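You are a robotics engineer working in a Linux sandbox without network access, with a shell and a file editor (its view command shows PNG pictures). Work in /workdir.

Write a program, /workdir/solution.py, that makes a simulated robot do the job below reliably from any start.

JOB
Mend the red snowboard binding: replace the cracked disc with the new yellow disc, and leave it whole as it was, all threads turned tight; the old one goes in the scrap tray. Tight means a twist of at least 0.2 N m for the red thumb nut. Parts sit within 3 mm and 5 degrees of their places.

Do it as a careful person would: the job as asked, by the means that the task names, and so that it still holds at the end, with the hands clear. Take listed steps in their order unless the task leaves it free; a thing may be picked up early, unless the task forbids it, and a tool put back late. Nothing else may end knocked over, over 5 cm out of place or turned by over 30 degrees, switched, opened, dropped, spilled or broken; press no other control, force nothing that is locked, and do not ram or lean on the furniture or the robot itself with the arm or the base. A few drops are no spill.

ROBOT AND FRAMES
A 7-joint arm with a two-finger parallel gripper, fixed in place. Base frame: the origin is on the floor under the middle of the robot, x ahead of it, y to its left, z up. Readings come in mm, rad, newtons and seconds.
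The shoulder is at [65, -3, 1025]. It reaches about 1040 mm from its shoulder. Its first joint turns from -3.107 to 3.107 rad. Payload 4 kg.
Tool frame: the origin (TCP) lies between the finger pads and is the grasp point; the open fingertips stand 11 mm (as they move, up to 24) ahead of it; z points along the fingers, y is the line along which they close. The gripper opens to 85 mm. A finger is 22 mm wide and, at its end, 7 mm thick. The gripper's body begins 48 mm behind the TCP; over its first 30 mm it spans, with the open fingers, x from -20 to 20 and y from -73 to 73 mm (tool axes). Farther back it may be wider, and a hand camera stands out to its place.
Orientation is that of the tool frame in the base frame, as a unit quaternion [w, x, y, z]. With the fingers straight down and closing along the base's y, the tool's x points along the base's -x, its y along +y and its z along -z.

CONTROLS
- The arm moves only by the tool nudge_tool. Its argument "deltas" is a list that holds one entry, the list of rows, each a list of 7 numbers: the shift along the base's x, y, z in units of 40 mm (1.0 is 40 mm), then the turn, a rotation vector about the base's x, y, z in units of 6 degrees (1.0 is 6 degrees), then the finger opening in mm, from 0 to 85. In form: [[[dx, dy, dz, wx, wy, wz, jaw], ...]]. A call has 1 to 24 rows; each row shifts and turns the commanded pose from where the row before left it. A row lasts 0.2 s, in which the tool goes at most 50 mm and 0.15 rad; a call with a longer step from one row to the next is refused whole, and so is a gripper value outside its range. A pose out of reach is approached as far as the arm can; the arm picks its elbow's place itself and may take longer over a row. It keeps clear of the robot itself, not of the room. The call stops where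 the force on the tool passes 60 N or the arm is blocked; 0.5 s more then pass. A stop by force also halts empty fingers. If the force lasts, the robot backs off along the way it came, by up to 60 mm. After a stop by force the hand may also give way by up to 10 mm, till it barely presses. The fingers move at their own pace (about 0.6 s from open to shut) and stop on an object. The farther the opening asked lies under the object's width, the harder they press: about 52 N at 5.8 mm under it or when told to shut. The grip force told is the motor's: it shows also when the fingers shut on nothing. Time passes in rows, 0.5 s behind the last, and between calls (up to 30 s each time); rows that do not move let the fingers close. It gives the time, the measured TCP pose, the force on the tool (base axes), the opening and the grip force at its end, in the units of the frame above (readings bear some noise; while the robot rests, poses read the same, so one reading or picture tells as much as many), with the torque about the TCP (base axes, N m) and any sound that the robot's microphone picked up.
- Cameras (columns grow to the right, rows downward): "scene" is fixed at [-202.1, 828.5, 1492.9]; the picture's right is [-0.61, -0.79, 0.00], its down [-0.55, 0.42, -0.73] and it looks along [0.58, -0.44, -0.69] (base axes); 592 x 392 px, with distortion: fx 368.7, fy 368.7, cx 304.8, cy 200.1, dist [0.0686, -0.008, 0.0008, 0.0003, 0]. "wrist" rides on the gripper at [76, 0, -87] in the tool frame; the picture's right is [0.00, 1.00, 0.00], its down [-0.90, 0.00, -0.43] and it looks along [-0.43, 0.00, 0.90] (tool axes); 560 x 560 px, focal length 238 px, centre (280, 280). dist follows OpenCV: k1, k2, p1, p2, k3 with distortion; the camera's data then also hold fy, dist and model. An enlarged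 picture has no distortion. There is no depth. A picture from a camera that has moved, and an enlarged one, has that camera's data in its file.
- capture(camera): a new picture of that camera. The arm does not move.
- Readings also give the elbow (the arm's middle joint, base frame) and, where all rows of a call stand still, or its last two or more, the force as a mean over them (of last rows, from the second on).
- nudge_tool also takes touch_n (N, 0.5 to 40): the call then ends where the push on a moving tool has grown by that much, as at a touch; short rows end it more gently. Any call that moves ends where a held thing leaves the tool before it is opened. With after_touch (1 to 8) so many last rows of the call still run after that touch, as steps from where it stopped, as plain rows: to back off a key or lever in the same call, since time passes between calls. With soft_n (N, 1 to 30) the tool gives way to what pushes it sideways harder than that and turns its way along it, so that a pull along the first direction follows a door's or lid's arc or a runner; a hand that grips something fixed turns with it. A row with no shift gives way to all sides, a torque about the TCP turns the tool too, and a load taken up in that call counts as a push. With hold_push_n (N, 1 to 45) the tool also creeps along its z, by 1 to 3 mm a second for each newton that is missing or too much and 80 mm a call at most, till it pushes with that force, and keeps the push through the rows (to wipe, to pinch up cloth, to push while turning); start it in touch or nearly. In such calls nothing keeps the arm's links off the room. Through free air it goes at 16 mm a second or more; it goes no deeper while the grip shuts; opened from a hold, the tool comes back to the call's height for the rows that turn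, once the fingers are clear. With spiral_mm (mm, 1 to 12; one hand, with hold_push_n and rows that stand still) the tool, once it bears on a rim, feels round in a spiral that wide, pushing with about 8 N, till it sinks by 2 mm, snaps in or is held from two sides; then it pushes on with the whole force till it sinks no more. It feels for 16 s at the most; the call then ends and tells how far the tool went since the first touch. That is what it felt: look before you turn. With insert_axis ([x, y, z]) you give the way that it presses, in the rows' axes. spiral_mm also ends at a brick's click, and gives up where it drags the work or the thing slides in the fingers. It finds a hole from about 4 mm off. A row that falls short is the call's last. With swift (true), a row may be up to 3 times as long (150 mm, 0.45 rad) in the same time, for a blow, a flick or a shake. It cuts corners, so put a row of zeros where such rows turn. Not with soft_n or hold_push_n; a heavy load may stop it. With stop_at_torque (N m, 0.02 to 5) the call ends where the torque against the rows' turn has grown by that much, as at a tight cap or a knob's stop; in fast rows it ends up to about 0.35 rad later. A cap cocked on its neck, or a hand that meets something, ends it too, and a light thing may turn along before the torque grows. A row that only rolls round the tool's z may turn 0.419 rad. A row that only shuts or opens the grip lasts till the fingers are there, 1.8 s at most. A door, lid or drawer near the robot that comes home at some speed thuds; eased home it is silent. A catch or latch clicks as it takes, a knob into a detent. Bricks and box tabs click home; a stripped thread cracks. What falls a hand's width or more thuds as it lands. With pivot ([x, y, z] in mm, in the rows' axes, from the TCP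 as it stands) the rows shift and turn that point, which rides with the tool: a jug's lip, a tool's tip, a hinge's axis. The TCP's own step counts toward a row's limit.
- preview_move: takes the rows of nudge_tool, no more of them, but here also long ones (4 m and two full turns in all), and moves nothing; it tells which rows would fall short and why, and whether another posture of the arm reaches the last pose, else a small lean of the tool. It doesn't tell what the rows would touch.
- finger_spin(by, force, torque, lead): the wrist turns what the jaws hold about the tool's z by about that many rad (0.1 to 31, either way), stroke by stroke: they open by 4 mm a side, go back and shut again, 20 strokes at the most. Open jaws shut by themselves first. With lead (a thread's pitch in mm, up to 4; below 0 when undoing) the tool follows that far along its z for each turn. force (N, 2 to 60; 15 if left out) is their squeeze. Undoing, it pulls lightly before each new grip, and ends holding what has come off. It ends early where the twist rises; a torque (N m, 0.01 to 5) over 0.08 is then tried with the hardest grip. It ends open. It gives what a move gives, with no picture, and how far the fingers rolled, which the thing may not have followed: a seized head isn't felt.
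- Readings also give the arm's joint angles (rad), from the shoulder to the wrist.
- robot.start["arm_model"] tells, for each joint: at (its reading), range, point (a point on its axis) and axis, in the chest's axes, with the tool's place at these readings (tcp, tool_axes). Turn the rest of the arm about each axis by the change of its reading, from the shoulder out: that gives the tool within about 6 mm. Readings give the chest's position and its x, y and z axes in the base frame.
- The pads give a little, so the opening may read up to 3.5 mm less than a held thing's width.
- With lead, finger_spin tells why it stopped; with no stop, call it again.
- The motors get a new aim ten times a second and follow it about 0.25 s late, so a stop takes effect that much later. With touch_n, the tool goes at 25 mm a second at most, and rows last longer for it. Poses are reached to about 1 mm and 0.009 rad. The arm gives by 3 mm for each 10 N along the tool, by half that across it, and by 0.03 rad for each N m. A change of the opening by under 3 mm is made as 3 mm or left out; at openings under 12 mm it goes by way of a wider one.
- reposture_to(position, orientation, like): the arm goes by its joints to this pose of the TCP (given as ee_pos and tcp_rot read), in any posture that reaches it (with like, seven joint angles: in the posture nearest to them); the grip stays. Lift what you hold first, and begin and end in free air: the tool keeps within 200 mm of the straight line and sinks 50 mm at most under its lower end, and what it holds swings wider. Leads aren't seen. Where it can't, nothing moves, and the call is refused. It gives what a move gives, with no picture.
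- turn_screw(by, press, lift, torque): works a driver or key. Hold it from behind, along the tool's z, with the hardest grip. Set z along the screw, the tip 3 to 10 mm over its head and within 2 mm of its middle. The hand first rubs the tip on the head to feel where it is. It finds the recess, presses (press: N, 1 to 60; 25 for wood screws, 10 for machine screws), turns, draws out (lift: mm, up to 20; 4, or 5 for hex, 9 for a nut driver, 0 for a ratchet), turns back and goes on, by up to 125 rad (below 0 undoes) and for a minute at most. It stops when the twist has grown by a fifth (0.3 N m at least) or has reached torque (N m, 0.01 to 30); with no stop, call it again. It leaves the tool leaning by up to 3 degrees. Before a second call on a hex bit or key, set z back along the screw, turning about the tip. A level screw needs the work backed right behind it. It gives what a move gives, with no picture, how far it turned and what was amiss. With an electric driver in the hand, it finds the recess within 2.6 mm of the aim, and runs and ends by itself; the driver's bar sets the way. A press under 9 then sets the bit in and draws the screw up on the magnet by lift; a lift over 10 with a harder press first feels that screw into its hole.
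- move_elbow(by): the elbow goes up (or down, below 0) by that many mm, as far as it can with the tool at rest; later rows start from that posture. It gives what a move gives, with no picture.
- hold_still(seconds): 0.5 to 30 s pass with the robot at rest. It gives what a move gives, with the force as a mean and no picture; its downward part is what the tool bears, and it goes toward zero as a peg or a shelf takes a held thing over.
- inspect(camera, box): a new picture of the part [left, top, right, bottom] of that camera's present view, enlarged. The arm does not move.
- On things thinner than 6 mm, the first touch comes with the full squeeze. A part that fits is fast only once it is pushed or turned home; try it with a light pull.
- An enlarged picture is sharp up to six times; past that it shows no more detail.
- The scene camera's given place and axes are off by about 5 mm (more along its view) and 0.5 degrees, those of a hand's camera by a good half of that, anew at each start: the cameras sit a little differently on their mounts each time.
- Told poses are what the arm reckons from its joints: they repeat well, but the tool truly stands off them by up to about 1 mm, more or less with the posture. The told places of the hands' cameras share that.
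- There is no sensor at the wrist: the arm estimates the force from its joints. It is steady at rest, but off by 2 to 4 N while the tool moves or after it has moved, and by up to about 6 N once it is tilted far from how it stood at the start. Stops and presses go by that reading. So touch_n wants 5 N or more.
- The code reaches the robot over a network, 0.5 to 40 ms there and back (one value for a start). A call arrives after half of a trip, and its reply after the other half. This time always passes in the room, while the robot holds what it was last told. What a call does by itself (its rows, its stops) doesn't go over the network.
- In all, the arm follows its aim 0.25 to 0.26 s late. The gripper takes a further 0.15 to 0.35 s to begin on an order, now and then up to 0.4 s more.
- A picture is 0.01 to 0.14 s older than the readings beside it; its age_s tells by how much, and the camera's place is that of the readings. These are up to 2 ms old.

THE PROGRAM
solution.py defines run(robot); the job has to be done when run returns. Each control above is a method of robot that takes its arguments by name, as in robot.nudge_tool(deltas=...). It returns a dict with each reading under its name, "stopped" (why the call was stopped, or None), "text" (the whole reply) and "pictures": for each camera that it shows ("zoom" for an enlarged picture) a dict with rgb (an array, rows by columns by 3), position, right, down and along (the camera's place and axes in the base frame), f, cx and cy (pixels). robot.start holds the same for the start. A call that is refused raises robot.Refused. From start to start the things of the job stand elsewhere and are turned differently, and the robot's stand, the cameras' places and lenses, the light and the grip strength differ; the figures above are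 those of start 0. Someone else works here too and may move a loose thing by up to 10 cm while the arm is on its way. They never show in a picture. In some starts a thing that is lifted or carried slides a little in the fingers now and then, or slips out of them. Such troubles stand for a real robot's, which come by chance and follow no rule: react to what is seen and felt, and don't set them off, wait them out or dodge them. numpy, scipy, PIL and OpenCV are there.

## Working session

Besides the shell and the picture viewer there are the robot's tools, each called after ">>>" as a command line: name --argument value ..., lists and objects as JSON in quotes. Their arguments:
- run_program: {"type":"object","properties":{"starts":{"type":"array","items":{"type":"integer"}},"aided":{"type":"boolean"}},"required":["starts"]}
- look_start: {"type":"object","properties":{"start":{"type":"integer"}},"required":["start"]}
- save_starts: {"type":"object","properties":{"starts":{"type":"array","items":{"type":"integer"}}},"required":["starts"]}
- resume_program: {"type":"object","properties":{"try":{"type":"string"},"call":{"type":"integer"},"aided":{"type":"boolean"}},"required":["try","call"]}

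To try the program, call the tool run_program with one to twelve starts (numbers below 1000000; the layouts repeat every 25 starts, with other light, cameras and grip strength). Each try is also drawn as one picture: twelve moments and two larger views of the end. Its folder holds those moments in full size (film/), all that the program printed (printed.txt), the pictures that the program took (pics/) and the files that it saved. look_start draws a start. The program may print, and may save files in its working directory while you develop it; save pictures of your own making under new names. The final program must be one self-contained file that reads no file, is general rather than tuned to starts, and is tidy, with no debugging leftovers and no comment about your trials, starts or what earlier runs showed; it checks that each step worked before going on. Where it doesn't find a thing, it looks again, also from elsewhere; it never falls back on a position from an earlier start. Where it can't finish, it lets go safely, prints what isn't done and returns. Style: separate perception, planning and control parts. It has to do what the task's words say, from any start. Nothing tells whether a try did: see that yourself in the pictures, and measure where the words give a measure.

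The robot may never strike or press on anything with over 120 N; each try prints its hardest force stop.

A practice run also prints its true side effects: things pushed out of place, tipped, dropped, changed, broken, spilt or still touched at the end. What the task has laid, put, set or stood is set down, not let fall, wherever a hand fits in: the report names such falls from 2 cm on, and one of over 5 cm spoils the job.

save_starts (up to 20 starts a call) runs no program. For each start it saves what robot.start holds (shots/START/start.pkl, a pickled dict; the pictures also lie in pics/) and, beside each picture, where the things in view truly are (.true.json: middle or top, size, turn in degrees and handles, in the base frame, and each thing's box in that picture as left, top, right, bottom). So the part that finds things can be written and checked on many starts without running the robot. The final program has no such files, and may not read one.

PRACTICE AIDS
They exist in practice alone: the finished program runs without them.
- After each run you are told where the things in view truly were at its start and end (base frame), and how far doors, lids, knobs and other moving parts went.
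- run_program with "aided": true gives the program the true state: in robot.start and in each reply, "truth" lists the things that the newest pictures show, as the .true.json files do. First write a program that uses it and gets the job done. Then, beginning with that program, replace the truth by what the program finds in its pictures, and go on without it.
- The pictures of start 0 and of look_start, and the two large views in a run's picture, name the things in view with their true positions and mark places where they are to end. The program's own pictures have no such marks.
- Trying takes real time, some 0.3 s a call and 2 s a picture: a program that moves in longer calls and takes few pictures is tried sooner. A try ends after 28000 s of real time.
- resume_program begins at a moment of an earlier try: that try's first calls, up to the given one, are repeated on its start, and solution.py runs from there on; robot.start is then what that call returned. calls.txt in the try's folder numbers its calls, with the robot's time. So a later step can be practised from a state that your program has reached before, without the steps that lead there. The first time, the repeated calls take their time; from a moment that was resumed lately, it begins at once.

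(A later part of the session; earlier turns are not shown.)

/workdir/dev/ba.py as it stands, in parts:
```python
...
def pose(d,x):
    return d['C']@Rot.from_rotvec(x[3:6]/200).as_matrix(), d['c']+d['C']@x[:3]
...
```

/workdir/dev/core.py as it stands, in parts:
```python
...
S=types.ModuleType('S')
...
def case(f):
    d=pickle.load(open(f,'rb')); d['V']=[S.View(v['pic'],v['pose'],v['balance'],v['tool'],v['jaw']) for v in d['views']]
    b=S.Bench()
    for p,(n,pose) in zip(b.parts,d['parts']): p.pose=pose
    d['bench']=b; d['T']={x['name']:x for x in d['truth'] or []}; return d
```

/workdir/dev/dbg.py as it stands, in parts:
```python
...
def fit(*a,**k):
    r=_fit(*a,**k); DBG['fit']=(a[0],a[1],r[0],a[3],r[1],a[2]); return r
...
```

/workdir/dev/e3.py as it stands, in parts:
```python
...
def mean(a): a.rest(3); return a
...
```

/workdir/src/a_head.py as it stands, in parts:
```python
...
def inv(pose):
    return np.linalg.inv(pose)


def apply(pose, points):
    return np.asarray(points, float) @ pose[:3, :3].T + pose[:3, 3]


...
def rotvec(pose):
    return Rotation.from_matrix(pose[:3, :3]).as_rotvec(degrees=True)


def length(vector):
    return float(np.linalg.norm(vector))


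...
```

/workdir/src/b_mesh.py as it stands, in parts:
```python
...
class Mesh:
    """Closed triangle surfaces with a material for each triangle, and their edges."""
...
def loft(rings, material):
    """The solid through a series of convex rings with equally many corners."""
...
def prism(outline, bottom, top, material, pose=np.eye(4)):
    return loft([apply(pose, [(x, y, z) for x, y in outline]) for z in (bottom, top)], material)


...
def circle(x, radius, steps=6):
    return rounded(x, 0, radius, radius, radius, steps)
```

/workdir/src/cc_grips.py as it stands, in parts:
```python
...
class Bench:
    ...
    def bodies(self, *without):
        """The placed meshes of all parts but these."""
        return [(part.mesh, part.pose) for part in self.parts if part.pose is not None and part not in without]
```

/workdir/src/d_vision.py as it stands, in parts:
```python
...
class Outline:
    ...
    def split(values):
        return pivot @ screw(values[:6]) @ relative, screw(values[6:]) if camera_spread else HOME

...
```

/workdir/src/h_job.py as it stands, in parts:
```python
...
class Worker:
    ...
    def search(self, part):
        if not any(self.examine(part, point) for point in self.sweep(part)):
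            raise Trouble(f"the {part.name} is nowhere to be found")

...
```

```bash
cd /workdir && for s in 5 8 11; do echo == $s; grep -n -A12 "bring thumb nut" runs/018_start$s/log.txt | grep -E "load|let go|confirm|EXC|take" | cut -c1-170; done; for s in 2 5 6 8 11; do echo == $s; grep -E "load|sag [3-9]|move_elbow" runs/018_start$s/log.txt | awk '{print}' | sed 's/.*TRUTH-err//' | tr '\n' ';' | cut -c1-1500; echo; done
```

```text
== 5
54-[136]  take True cost 0 p=[25.2  0.2 43.3] l=[0. 0.] f=-0 F=[-2. -2.  2.] w=24.8 goal [  5. -115.  0.][0. 0. 0.]
59-[238]    load [25.3 0.1 39.8][ 2.9 -0.4 172.8] TRUTH-err [ 1.1  0.3 -1.7] dyaw 8.2 tilt 1.9/0
62-[247]    load [  5.3 -113.5  12. ][ 0.6 -1.3 0.7] TRUTH-err [-0.6 -0.  -1.5] dyaw 9.1 tilt 1.4/2
68-[262]  take True cost 0 p=[-25.7  -0.2  43.1] l=[-0.  0.] f=-0 F=[-1.  1.  4.] w=24.8 goal [  5. -175.  0.][0. 0. 0.]
73-[362]    load [-24.5 -0.  39. ][ 5.3 -1.2 171.7] TRUTH-err [ 1.6 -0.1 -1.6] dyaw 2.2 tilt 3.6/0
75-[370]    load [  2.5 -175.5  14.7][0. 2.2 0.1] TRUTH-err [-2.3 -1.1 -2.9] dyaw -1.5 tilt 2.2/4
78-[374]  let go p=[   7.6 -176.    70.2] l=[0. 1.] f=2 F=[-1. -1.  1.] w=35.6
108-[436] EXC in bring Trouble('the thumb nut lies where the hand cannot take it') p=[  0.3 -20.8  63.2] l=[30.  0.] f=90 F=[-1. -0.  1.] w=85.2
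== 8
58-[145]  take True cost 0 p=[24.8 -0.4 43.2] l=[0. 0.] f=0 F=[2. 0. 1.] w=24.9 goal [  5. -115.  0.][0. 0. 0.]
63-[245]    load [25.7 -0. 39.1][ 3.2 -0.8 161.3] TRUTH-err [ 0.5 -0.5 -2.1] dyaw 4.3 tilt 2.3/0
65-[253]    load [  5.4 -115.8  11.7][-0. -0.6 -0.9] TRUTH-err [-1.6 -0.2 -2.4] dyaw 3.1 tilt 0.6/3
68-[257]  let go p=[   9.7 -116.1   72.6] l=[0. 3.] f=2 F=[ 2.  1. -0.] w=36.0
71-[268]  take True cost 0 p=[-25.8  -0.1  43. ] l=[ 0. -0.] f=-0 F=[ 1. -2.  2.] w=24.9 goal [  5. -175.  0.][0. 0. 0.]
76-[366]    load [-24.6  0.1 39.3][ 4.2 -1.4 160.1] TRUTH-err [-0.2 -0.5 -1.8] dyaw 2.2 tilt 3.1/1
79-[374]    load [  5.1 -175.1  11.2][-0.3 3.6 -0.6] TRUTH-err [-1.6 -0.2 -2. ] dyaw 2.3 tilt 3.6/3
111-[438] EXC in bring Trouble('the thumb nut lies where the hand cannot take it') p=[-16.   -0.2  76.9] l=[  0. -20.] f=0 F=[ 3. -0.  0.] w=42.9
== 11
56-[140]  take True cost 0 p=[24.7 -0.2 42.5] l=[-0.  0.] f=-0 F=[-2.  0. -1.] w=24.9 goal [  5. -115.  0.][0. 0. 0.]
61-[246]    load [25.3 0.1 39.7][ 3.1 -1. 165.2] TRUTH-err [ 0.8 -0.5 -2.8] dyaw 6.0 tilt 2.2/0
64-[255]    load [  5.4 -114.2  11. ][-0.1 -0.6 -0.9] TRUTH-err [-0.9 -0.3 -3.6] dyaw 4.8 tilt 0.6/3
70-[271]  take True cost 0 p=[-25.5   0.5  43.2] l=[-0.  0.] f=0 F=[-0.  2. -1.] w=24.9 goal [  5. -175.  0.][0. 0. 0.]
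75-[373]    load [-25.1 -0.6 39.7][ 4.7 -1.2 165.4] TRUTH-err [ 0.  -0.3 -2.9] dyaw 2.2 tilt 3.3/0
78-[382]    load [  3.6 -174.5  11.1][-0.3 3.6 -0.3] TRUTH-err [-1.6  0.1 -3.4] dyaw 2.4 tilt 3.6/3
108-[450] EXC in bring Trouble('the thumb nut lies where the hand cannot take it') p=[-27.2   0.4  73.6] l=[ -0. -30.] f=-0 F=[ 0. -1.  0.] w=42.9
== 2
[17]  move_elbow {'by': 104.94909223282534} [  84.   34.   28.   82.    5.   73. -108.];[49]   move_elbow {'by': 56.57036472782474} [ 51.  57. -19.  65. -28.  39.  76.]; [-0.6 -1.1 -0.9] dyaw 0.8 tilt 0.1/0; [-0.1 -0.9 -0.5] dyaw 0.8 tilt 0.1/0; [-0.3  0.7 -0.5] dyaw 0.6 tilt 0.2/0; [0.3 1.1 0.3] dyaw 1.0 tilt 0.1/0; [-0.5  0.1  0.1] dyaw 0.8 tilt 0.2/0; [-0.3 -0.3 -0. ] dyaw 0.8 tilt 0.2/0; [ 0.3 -0.7 -0.9] dyaw 5.3 tilt 3.3/0; [-0.8  0.7 -2. ] dyaw 5.1 tilt 0.3/3; [ 0.5  0.2 -1. ] dyaw 6.6 tilt 2.9/1; [-1.2  0.6 -2.5] dyaw 6.1 tilt 3.1/3; [0.5 0.6 0.3] dyaw -0.2 tilt 0.1/0; [-0.2  0.2 -0.6] dyaw 0.0 tilt 0.2/0;[397]    move_elbow {'by': 29.811800989921935} [ 60.  70. -25.  37.   5.  58.  49.]; [-0.4  0.6  0.1] dyaw 0.7 tilt 0.2/0; [-0.4  0.1 -0. ] dyaw 1.1 tilt 0.4/0; [-0.1  0.5 -0.1] dyaw 0.9 tilt 0.3/0; [-1.4  0.3 -2.3] dyaw 0.3 tilt 1.6/0; [ 1.2 -0.6 -2. ] dyaw 0.6 tilt 0.4/2; [ 0.6 -0.4 -2. ] dyaw 0.6 tilt 0.2/1;

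== 5
[44]   move_elbow {'by': 37.413132785806596} [ 58.  63. -19.  49. -23.  47.  68.]; [-0.  -0.4 -1.1] dyaw -0.5 tilt 0.1/0; [ 0.1 -0.2 -0.9] dyaw -0.4 tilt 0.5/0; [-0.3 -1.1 -1.1] dyaw -0.6 tilt 0.2/0; [-0.2 -1.4 -1. ] dyaw -0.6 tilt 0.2/0; [-0.1 -0.2 -1. ] dyaw -0.6 tilt 0.3/0; [ 0.  -0.5 -0.9] dyaw -0.7 tilt 0.3/0; [ 1.1  0.3 -1.7] dyaw 8.2 tilt 1.9/0;[245]   move_elbow {'by': 27.097786617084694} [ 37.  52. -18.  72.  16.  60. -13.]; [-0.6 -0.  -1.5] dyaw 9.1 tilt 1.4/2; [ 1.6 -0.1 -1.6] dyaw 2.2 tilt 3.6/0; [-2.3 -1.1 -2.9] dyaw -1.5 tilt 2.2/4; [-0.1 -0.1 -0.2] dyaw -0.7 tilt 0.2/0; [-0.1  0.1 -0.3] dyaw -0.7 tilt 0.2/0;[403]   sag 30 [ 63.  76. -42.  33.  27.  51.  31.] p=[115.5 341.9  30.6] l=[ 27. -13.] f=65 F=[-2. -2.  1.] w=84.8; [-0.  -0.2  0.3] dyaw 0.2 tilt 0.3/0;[423]   move_elbow {'by': 84.40434529800004} [ 31.  53. -20.  77. -17.  54. 100.]; [-0.   0.3  0.3] dyaw -0.1 tilt 0.4/0; [-0.1  0.3 -0.2] dyaw -0.6 tilt 0.0/0;

== 6
[18]  move_elbow {'by': 42.84321180688639} [  67.   56.   31.   38.   -5.   94. -101.];[42]   move_elbow {'by': 28.111592049964287} [ 47.  65. -20.  46. -20.  48.  67.];[49]   move_elbow {'by': 32.399455105884016} [ 91.  63.  25.  49.  16.  46. -65.]; [ 0.9 -0.1 -0.2] dyaw -0.4 tilt 0.1/0; [ 1.  -0.6  0.9] dyaw -0.6 tilt 0.3/0; [ 1.5 -0.7  0.4] dyaw -0.6 tilt 0.4/0; [ 1.  -0.5 -0.2] dyaw -0.4 tilt 0.3/0; [ 1.  -0.3  0.3] dyaw -0.4 tilt 0.3/0; [1.4 0.4 0. ] dyaw -0.4 tilt 0.1/0; [1.8 0.3 0.3] dyaw 6.7 tilt 2.7/0; [ 0.4 -0.9 -0.7] dyaw 7.8 tilt 0.5/3; [ 1.4 -0.2 -0.3] dyaw 7.4 tilt 4.0/0; [-0.2 -0.2 -1.5] dyaw 7.6 tilt 4.4/4; [1.  0.4 0.9] dyaw -0.3 tilt 0.2/0; [1.5 0.2 0.7] dyaw -0.3 tilt 0.2/0; [2.  0.4 2. ] dyaw -2.0 tilt 2.0/0;[436]   move_elbow {'by': 73.26780952359223} [ 24.  62. -21.  58. -15.  70. 108.]; [0.9 0.3 0.8] dyaw -0.4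 tilt 2.3/2; [ 1.2 -0.4  1.7] dyaw -0.3 tilt 0.2/0; [ 0.  -0.9 -1.3] dyaw 12.3 tilt 2.2/0; [2.1 0.1 0.5] dyaw 12.4 tilt 1.4/2; [ 1.8 -0.4  0. ] dyaw 11.2 tilt 0.4/3;

== 8
[16]  move_elbow {'by': 66.44667392138626} [  70.   47.   27.   56.    1.   84. -103.]; [-0.9 -0.2 -1.4] dyaw -0.2 tilt 0.1/0; [-1.2  0.2 -1.6] dyaw -0.2 tilt 0.3/0; [-1.6 -0.3 -0.7] dyaw -0.2 tilt 0.3/0; [-1.2  0.2 -0.9] dyaw -0.0 tilt 0.3/0; [-0.7 -1.1 -1.7] dyaw -0.1 tilt 0.1/0; [-0.7 -0.5 -1.3] dyaw -0.1 tilt 0.4/0; [ 0.5 -0.5 -2.1] dyaw 4.3 tilt 2.3/0; [-1.6 -0.2 -2.4] dyaw 3.1 tilt 0.6/3; [-0.2 -0.5 -1.8] dyaw 2.2 tilt 3.1/1; [-1.6 -0.2 -2. ] dyaw 2.3 tilt 3.6/3; [-1.1 -0.8 -1.8] dyaw 0.1 tilt 0.6/0; [-0.3 -1.2 -1.5] dyaw -0.3 tilt 0.6/0; [ 0.5 -1.8 -1.2] dyaw 0.4 tilt 0.5/0; [-0.2 -0.8 -0.6] dyaw 0.2 tilt 0.4/0; [-0.4 -0.8 -0.3] dyaw 0.2 tilt 0.4/0;

== 11
[16]  move_elbow {'by': 32.357056074125595} [ 73.  57.  40.  36. -12.  96. -97.]; [-0.3 -0.9 -2.2] dyaw 0.7 tilt 0.1/0; [-0.  -1.2 -2.6] dyaw 0.5 tilt 0.4/0; [-0.2 -0.  -1.6] dyaw 0.9 tilt 0.1/0; [-0.2  0.2 -0.9] dyaw 0.9 tilt 0.0/0; [-0.1  0.  -1.7] dyaw 0.8 tilt 0.1/0; [ 0.4 -0.1 -1.2] dyaw 0.8 tilt 0.7/1; [ 0.8 -0.5 -2.8] dyaw 6.0 tilt 2.2/0;[253]   move_elbow {'by': 33.14737621142751} [ 34.  60. -19.  55.  17.  70.  -4.]; [-0.9 -0.3 -3.6] dyaw 4.8 tilt 0.6/3; [ 0.  -0.3 -2.9] dyaw 2.2 tilt 3.3/0;[380]   move_elbow {'by': 32.96972631758652} [ 29.  61. -19.  52.  18.  72.   2.]; [-1.6  0.1 -3.4] dyaw 2.4 tilt 3.6/3; [-0.1  0.1 -1.2] dyaw -0.1 tilt 0.0/0; [-0.5 -0.4 -2.3] dyaw 0.6 tilt 0.5/1; [ 0.7  0.1 -1.2] dyaw 1.1 tilt 0.2/0; [ 0.4 -0.7 -1.5] dyaw 0.4 tilt 0.2/0; [ 0.3 -1.1 -1.4] dyaw 1.0 tilt 0.3/1;
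```

```bash
cd /workdir && python3 dev/mont.py 2>&1 | head -3; cat dev/mont.py; ls runs/018_start0 | head -80 | tr '\n' ' '
```

```text
Traceback (most recent call last):
  File "/workdir/dev/mont.py", line 3, in <module>
    out=sys.argv[1]; cols=int(sys.argv[2]); rot=int(sys.argv[3]); fs=sys.argv[4:]
import sys
from PIL import Image
out=sys.argv[1]; cols=int(sys.argv[2]); rot=int(sys.argv[3]); fs=sys.argv[4:]
ims=[Image.open(f).convert('RGB').rotate(rot) for f in fs]
w=max(i.width for i in ims); h=max(i.height for i in ims)
W=Image.new('RGB',(w*cols,h*((len(ims)+cols-1)//cols)))
for k,i in enumerate(ims): W.paste(i,((k%cols)*w,(k//cols)*h))
W.save(out)
```

```bash
cd /workdir && python3 dev/mont.py pics/m.png 3 0 runs/018_start0/018_hand.jpg runs/018_start0/021_hand.jpg runs/018_start0/030_conf.jpg runs/018_start0/033_hand.jpg runs/018_start0/028_hand.jpg runs/018_start0/017_hand.jpg; grep -h calibrate runs/018_start*/log.txt | cut -c1-200; grep -h -A1 "F touch" runs/018_start*/log.txt | grep "w=0.0"
```

```text
[19] calibrate 003 [1. 0.1 1.3][ 0. -0.  0.2] 0.94 post [-522.   29.  255.] z 770.13 TRUTH-err [-0.1  0.2 -1.4] dyaw 0.1 tilt 0.0/0
[26] calibrate 004 [0.1 0. 1.4][-0. -0. -0.3] 0.94 post [-522.   26.  254.] z 771.56 TRUTH-err [ 0.   0.2 -0. ] dyaw -0.2 tilt 0.0/0
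[19] calibrate 003 [ 0.  -1.2 -10.7][-0. -0.  0.6] 0.94 post [-623.  -66.  254.] z 771.02 TRUTH-err [ 0.1 -0.  -0.6] dyaw 0.6 tilt 0.0/0
[26] calibrate 004 [-0. -0. -0.6][ 0. -0.  0.2] 0.94 post [-623.  -64.  254.] z 770.44 TRUTH-err [ 0.1 -0.  -1.1] dyaw 0.7 tilt 0.0/0
[20] calibrate 003 [ 0.9 4. -0.5][ 0. -0.  0.5] 0.92 post [-473.  -67.  254.] z 771.26 TRUTH-err [-0.2  0.4 -0.3] dyaw 0.7 tilt 0.0/0
[27] calibrate 004 [0. 0. 0.3][ 0. -0.  0.1] 0.91 post [-473.  -66.  254.] z 771.52 TRUTH-err [-0.2  0.4 -0.1] dyaw 0.8 tilt 0.0/0
[18] calibrate 003 [ 2. -1.7 -5.8][-0. -0. -0.1] 0.94 post [-571. -127.  253.] z 771.87 TRUTH-err [ 0.4 -0.2  0.3] dyaw -0.5 tilt 0.0/0
[24] calibrate 004 [-0. -0. -0.4][-0. -0. -0.1] 0.94 post [-571. -128.  254.] z 771.48 TRUTH-err [ 0.3 -0.3 -0.1] dyaw -0.6 tilt 0.0/0
[21] calibrate 003 [-0.9 -3.1 -1. ][ 0. -0.1 -0. ] 0.95 post [-623.  -26.  252.] z 773.38 TRUTH-err [ 1.2 -0.1  1.8] dyaw -0.3 tilt 0.0/0
[28] calibrate 004 [-0.1 -0. -1. ][ 0. -0.1 -0. ] 0.95 post [-623.  -26.  253.] z 772.39 TRUTH-err [ 1.1 -0.1  0.8] dyaw -0.3 tilt 0.0/0
[19] calibrate 003 [-2.9 -3.4 1.1][ 0.  0. -0.1] 0.95 post [-572.  -22.  251.] z 773.54 TRUTH-err [-1.2 -0.3  2. ] dyaw 0.0 tilt 0.0/0
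[26] calibrate 004 [-0.1 -0.1 -2.7][ 0. 0. -0.] 0.94 post [-571.  -22.  254.] z 770.85 TRUTH-err [-1.3 -0.4 -0.7] dyaw -0.0 tilt 0.0/0
[25] feel 23.4 p=[   0.  -120.7   25.9] l=[-0.  0.] f=-103 F=[-2.  0.  2.] w=0.0
[25] feel 21.4 p=[   0.5 -120.9   23.9] l=[-0.  0.] f=-94 F=[0. 0. 0.] w=0.0
[26] feel 22.3 p=[  -0.1 -120.4   24.7] l=[ 0. -0.] f=-92 F=[-2. -1.  2.] w=0.0
[23] feel 21.7 p=[  -1.3 -121.1   24.1] l=[-0.  0.] f=-87 F=[-2. -1.  4.] w=0.0
[27] feel 21.0 p=[   1.1 -119.6   23.5] l=[-0.  0.] f=-97 F=[-4. -2.  1.] w=0.0
[25] feel 19.3 p=[   0.1 -120.7   21.8] l=[-0.  0.] f=-97 F=[ 0. -1.  2.] w=0.0
```

View /workdir/pics/m.png

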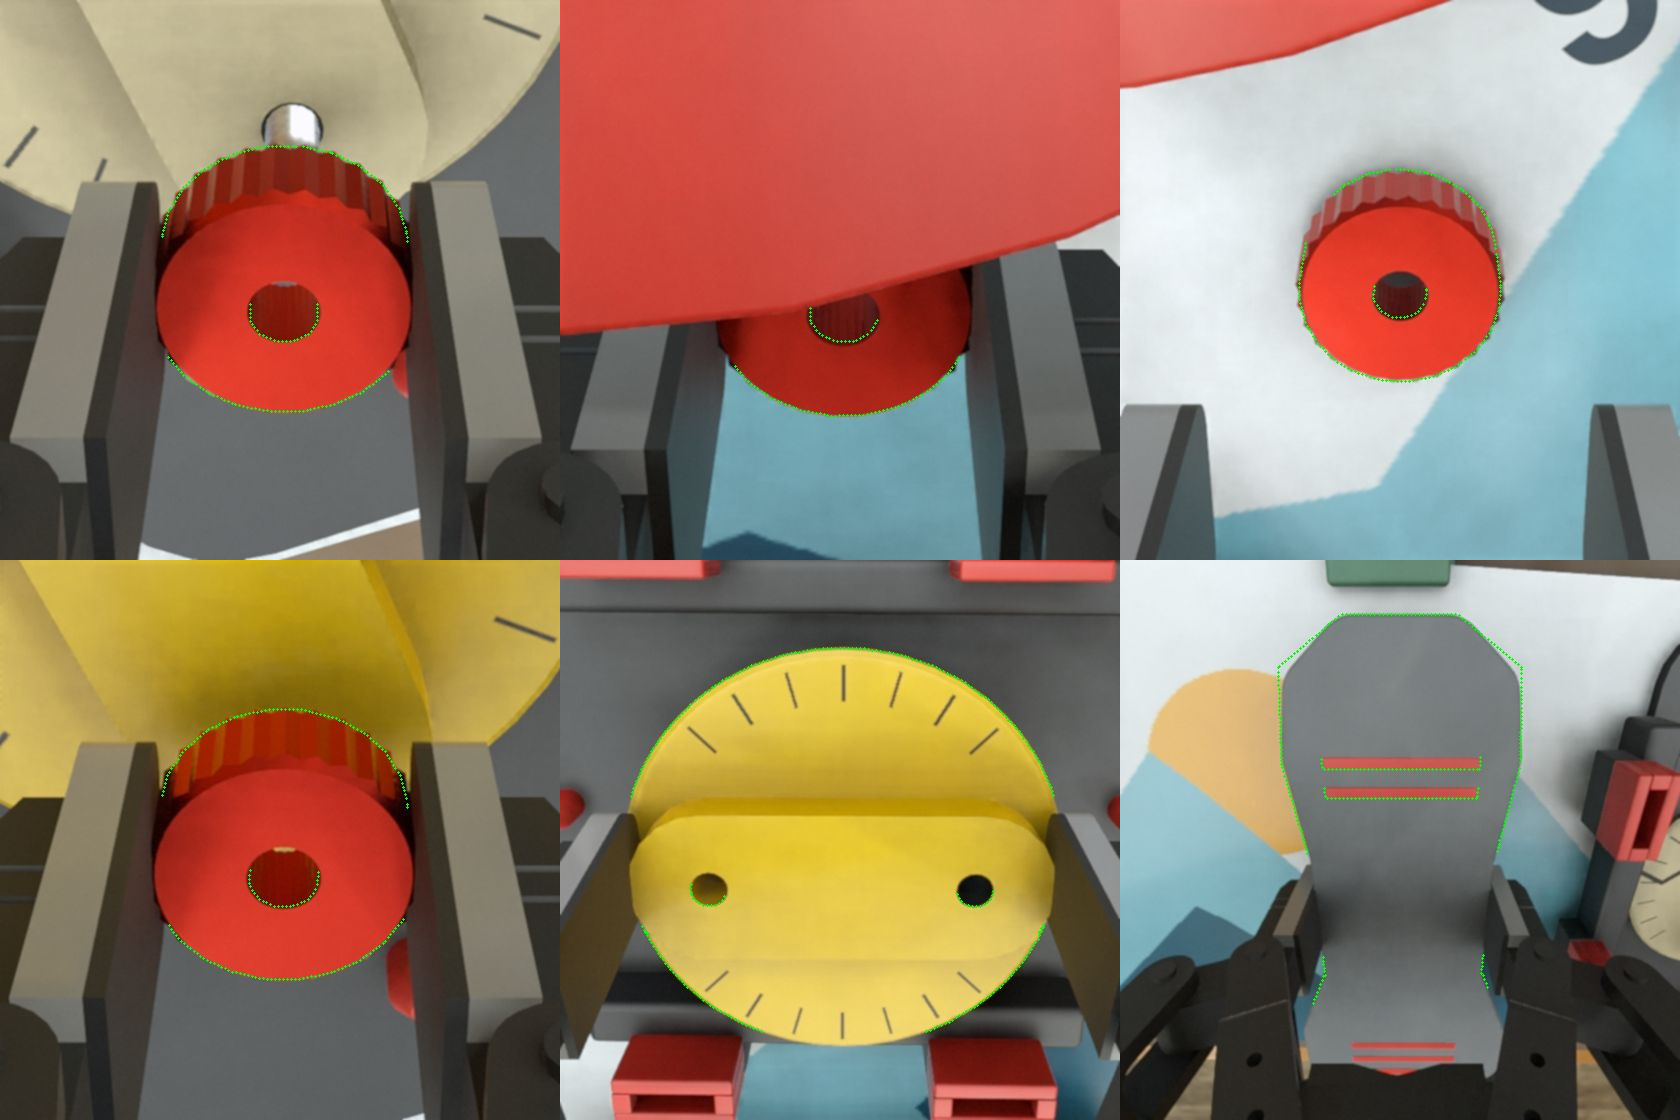

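```bash
cd /workdir/dev && cat > t7.py <<'E'
from core import *
import re
cases=[]
for s in (0,2,5,6,8,11):
    L=open(f'../runs/018_start{s}/log.txt').read().split('\n')
    for i,l in enumerate(L):
        m=re.search(r'in-hand (\d+)',l)
        if m and 'is_held_down False' in L[i-1]: cases.append(case(f'../runs/018_start{s}/{m.group(1)}_hand.pkl'))
print([ (k,v) for k,v in cases[0]['T'].items() if 'nut' in k][:1])
def mesh(r0,r1,h,rh): return S.Mesh([S.loft([[(x,y,z) for x,y in S.circle(0,r)] for z,r in ((0,r0),(h,r1))],S.RED),S.prism(S.circle(0,rh,3),-0.05,h+0.05,S.SLOT)])
for par in ((12,12,10,3.2),(12.4,12,10,3.2),(12.4,12.2,10,3.2),(12.4,12.4,10,3.2),(12.4,12,11,3.2),(12,12,11,3.2),(12,12,12,3.2),(12.4,12,10,3.0),(12.4,12,10,3.4)):
    m=mesh(*par); out=[]
    for d in cases:
        v=d['V'][0]; nut=min(d['bench'].nuts,key=lambda n:S.length(n.pose[:3,3]-d['start'][:3,3])); oth=d['bench'].bodies(nut)
        row=[]
        for sp in ([6,.7,6,2,8,2],[6,.7,6,.1,.1,.1]):
            p,a,_=S.fit([v],m,d['start'],oth,sp,5,pivot=v.tool)
            row+= [*(S.inv(v.tool)@p)[[0,2],3],S.rotvec(S.inv(v.tool)@p@S.inv(d['start'])@v.tool)[1],a]
        t=[S.apply(S.inv(v.tool)@S.inv(d['frame']),x['centre']) for x in d['truth'] if 'red thumb' in x['name']]; t=min(t,key=S.length)
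        out.append(row+[t[0],t[2]+5])
    print(par,np.mean(out,0),np.std(out,0)[[4,5,8,9]])
E
python3 t7.py
```

```text
[('red thumb nut', {'name': 'red thumb nut', 'centre': [467.0, 367.0, 818.0], 'size': [25.0, 24.0, 10.0], 'yaw': -167.0, 'tilt': 0, 'foot_top_z': [813.0, 823.0]})]
(12, 12, 10, 3.2) [-0.48 27.7   3.13  0.95 -1.3  28.61  0.01  0.95  0.08 26.24] [0.31 0.42 0.78 0.99]
(12.4, 12, 10, 3.2) [-2.12 29.59  1.98  0.95 -2.6  30.11  0.01  0.95  0.08 26.24] [0.33 0.47 0.78 0.99]
(12.4, 12.2, 10, 3.2) [-2.43 30.19  2.16  0.95 -2.99 30.81  0.01  0.96  0.08 26.24] [0.33 0.49 0.78 0.99]
(12.4, 12.4, 10, 3.2) [-2.73 30.79  2.38  0.95 -3.37 31.51  0.01  0.96  0.08 26.24] [0.35 0.5  0.78 0.99]
(12.4, 12, 11, 3.2) [-2.97 31.62  4.33  0.95 -4.02 32.71  0.02  0.95  0.08 26.24] [0.4  0.52 0.78 0.99]
(12, 12, 11, 3.2) [-1.31 29.72  5.54  0.95 -2.73 31.24  0.02  0.93  0.08 26.24] [0.38 0.47 0.78 0.99]
(12, 12, 12, 3.2) [-2.11 31.74  8.1   0.95 -4.2  33.9   0.02  0.9   0.08 26.24] [0.45 0.53 0.78 0.99]
(12.4, 12, 10, 3.0) [-2.12 29.59  1.98  0.95 -2.6  30.11  0.01  0.95  0.08 26.24] [0.33 0.47 0.78 0.99]
(12.4, 12, 10, 3.4) [-2.12 29.59  1.98  0.95 -2.6  30.11  0.01  0.95  0.08 26.24] [0.33 0.47 0.78 0.99]
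```

```bash
cd /workdir/dev && python3 - <<'E'
t=open('t7.py').read()
t=t.replace("def mesh(r0,r1,h,rh): return S.Mesh([S.loft([[(x,y,z) for x,y in S.circle(0,r)] for z,r in ((0,r0),(h,r1))],S.RED),S.prism(S.circle(0,rh,3),-0.05,h+0.05,S.SLOT)])",
"def mesh(r0,R,r1,c,rh=3.2,h=10): return S.Mesh([S.loft([[(x,y,z) for x,y in S.circle(0,r)] for z,r in ((0,r0),(c,R),(h-c,R),(h,r1))],S.RED),S.prism(S.circle(0,rh,3),-0.05,h+0.05,S.SLOT)])")
i=t.index('for par in'); j=t.index('\n',i)
t=t[:i]+'for par in ((12,12,11.5,1),(11.5,12,11.5,1),(11,12,11.5,1),(11,12,11,1),(11.5,11.8,11.5,1),(11.7,11.7,11.7,1),(11.2,12,11.7,1),(11.2,12.2,11.2,1),(11,12,12,1),(11,11.8,11.8,1)):'+t[j:]
open('t7.py','w').write(t)
E
python3 t7.py | tail -10
```

```text
(12, 12, 11.5, 1) [ 0.3  26.18  2.72  0.95 -0.33 26.85  0.01  0.95  0.08 26.24] [0.29 0.39 0.78 0.99]
(11.5, 12, 11.5, 1) [ 1.24 25.09  1.04  0.95  0.98 25.36  0.    0.95  0.08 26.24] [0.27 0.37 0.78 0.99]
(11, 12, 11.5, 1) [ 1.17 25.16  0.39  0.95  1.06 25.28  0.    0.95  0.08 26.24] [0.25 0.38 0.78 0.99]
(11, 12, 11, 1) [ 1.07 24.91 -1.61  0.95  1.54 24.39 -0.01  0.95  0.08 26.24] [0.24 0.39 0.78 0.99]
(11.5, 11.8, 11.5, 1) [ 1.89 24.35  2.83  0.95  1.23 25.07  0.01  0.96  0.08 26.24] [0.27 0.36 0.78 0.99]
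(11.7, 11.7, 11.7, 1) [ 1.17 25.43  3.65  0.95  0.26 26.43  0.01  0.95  0.08 26.24] [0.29 0.37 0.78 0.99]
(11.2, 12, 11.7, 1) [ 0.8  25.84  0.44  0.95  0.69 25.96  0.    0.95  0.08 26.24] [0.26 0.38 0.78 0.99]
(11.2, 12.2, 11.2, 1) [-0.03 26.45 -1.82  0.95  0.51 25.83 -0.01  0.95  0.08 26.24] [0.25 0.42 0.78 0.99]
(11, 12, 12, 1) [ 0.31 26.79  0.67  0.95  0.12 27.    0.    0.95  0.08 26.24] [0.26 0.4  0.78 0.99]
(11, 11.8, 11.8, 1) [ 1.5  25.17  1.16  0.95  1.16 25.54  0.    0.95  0.08 26.24] [0.26 0.36 0.78 0.99]
```

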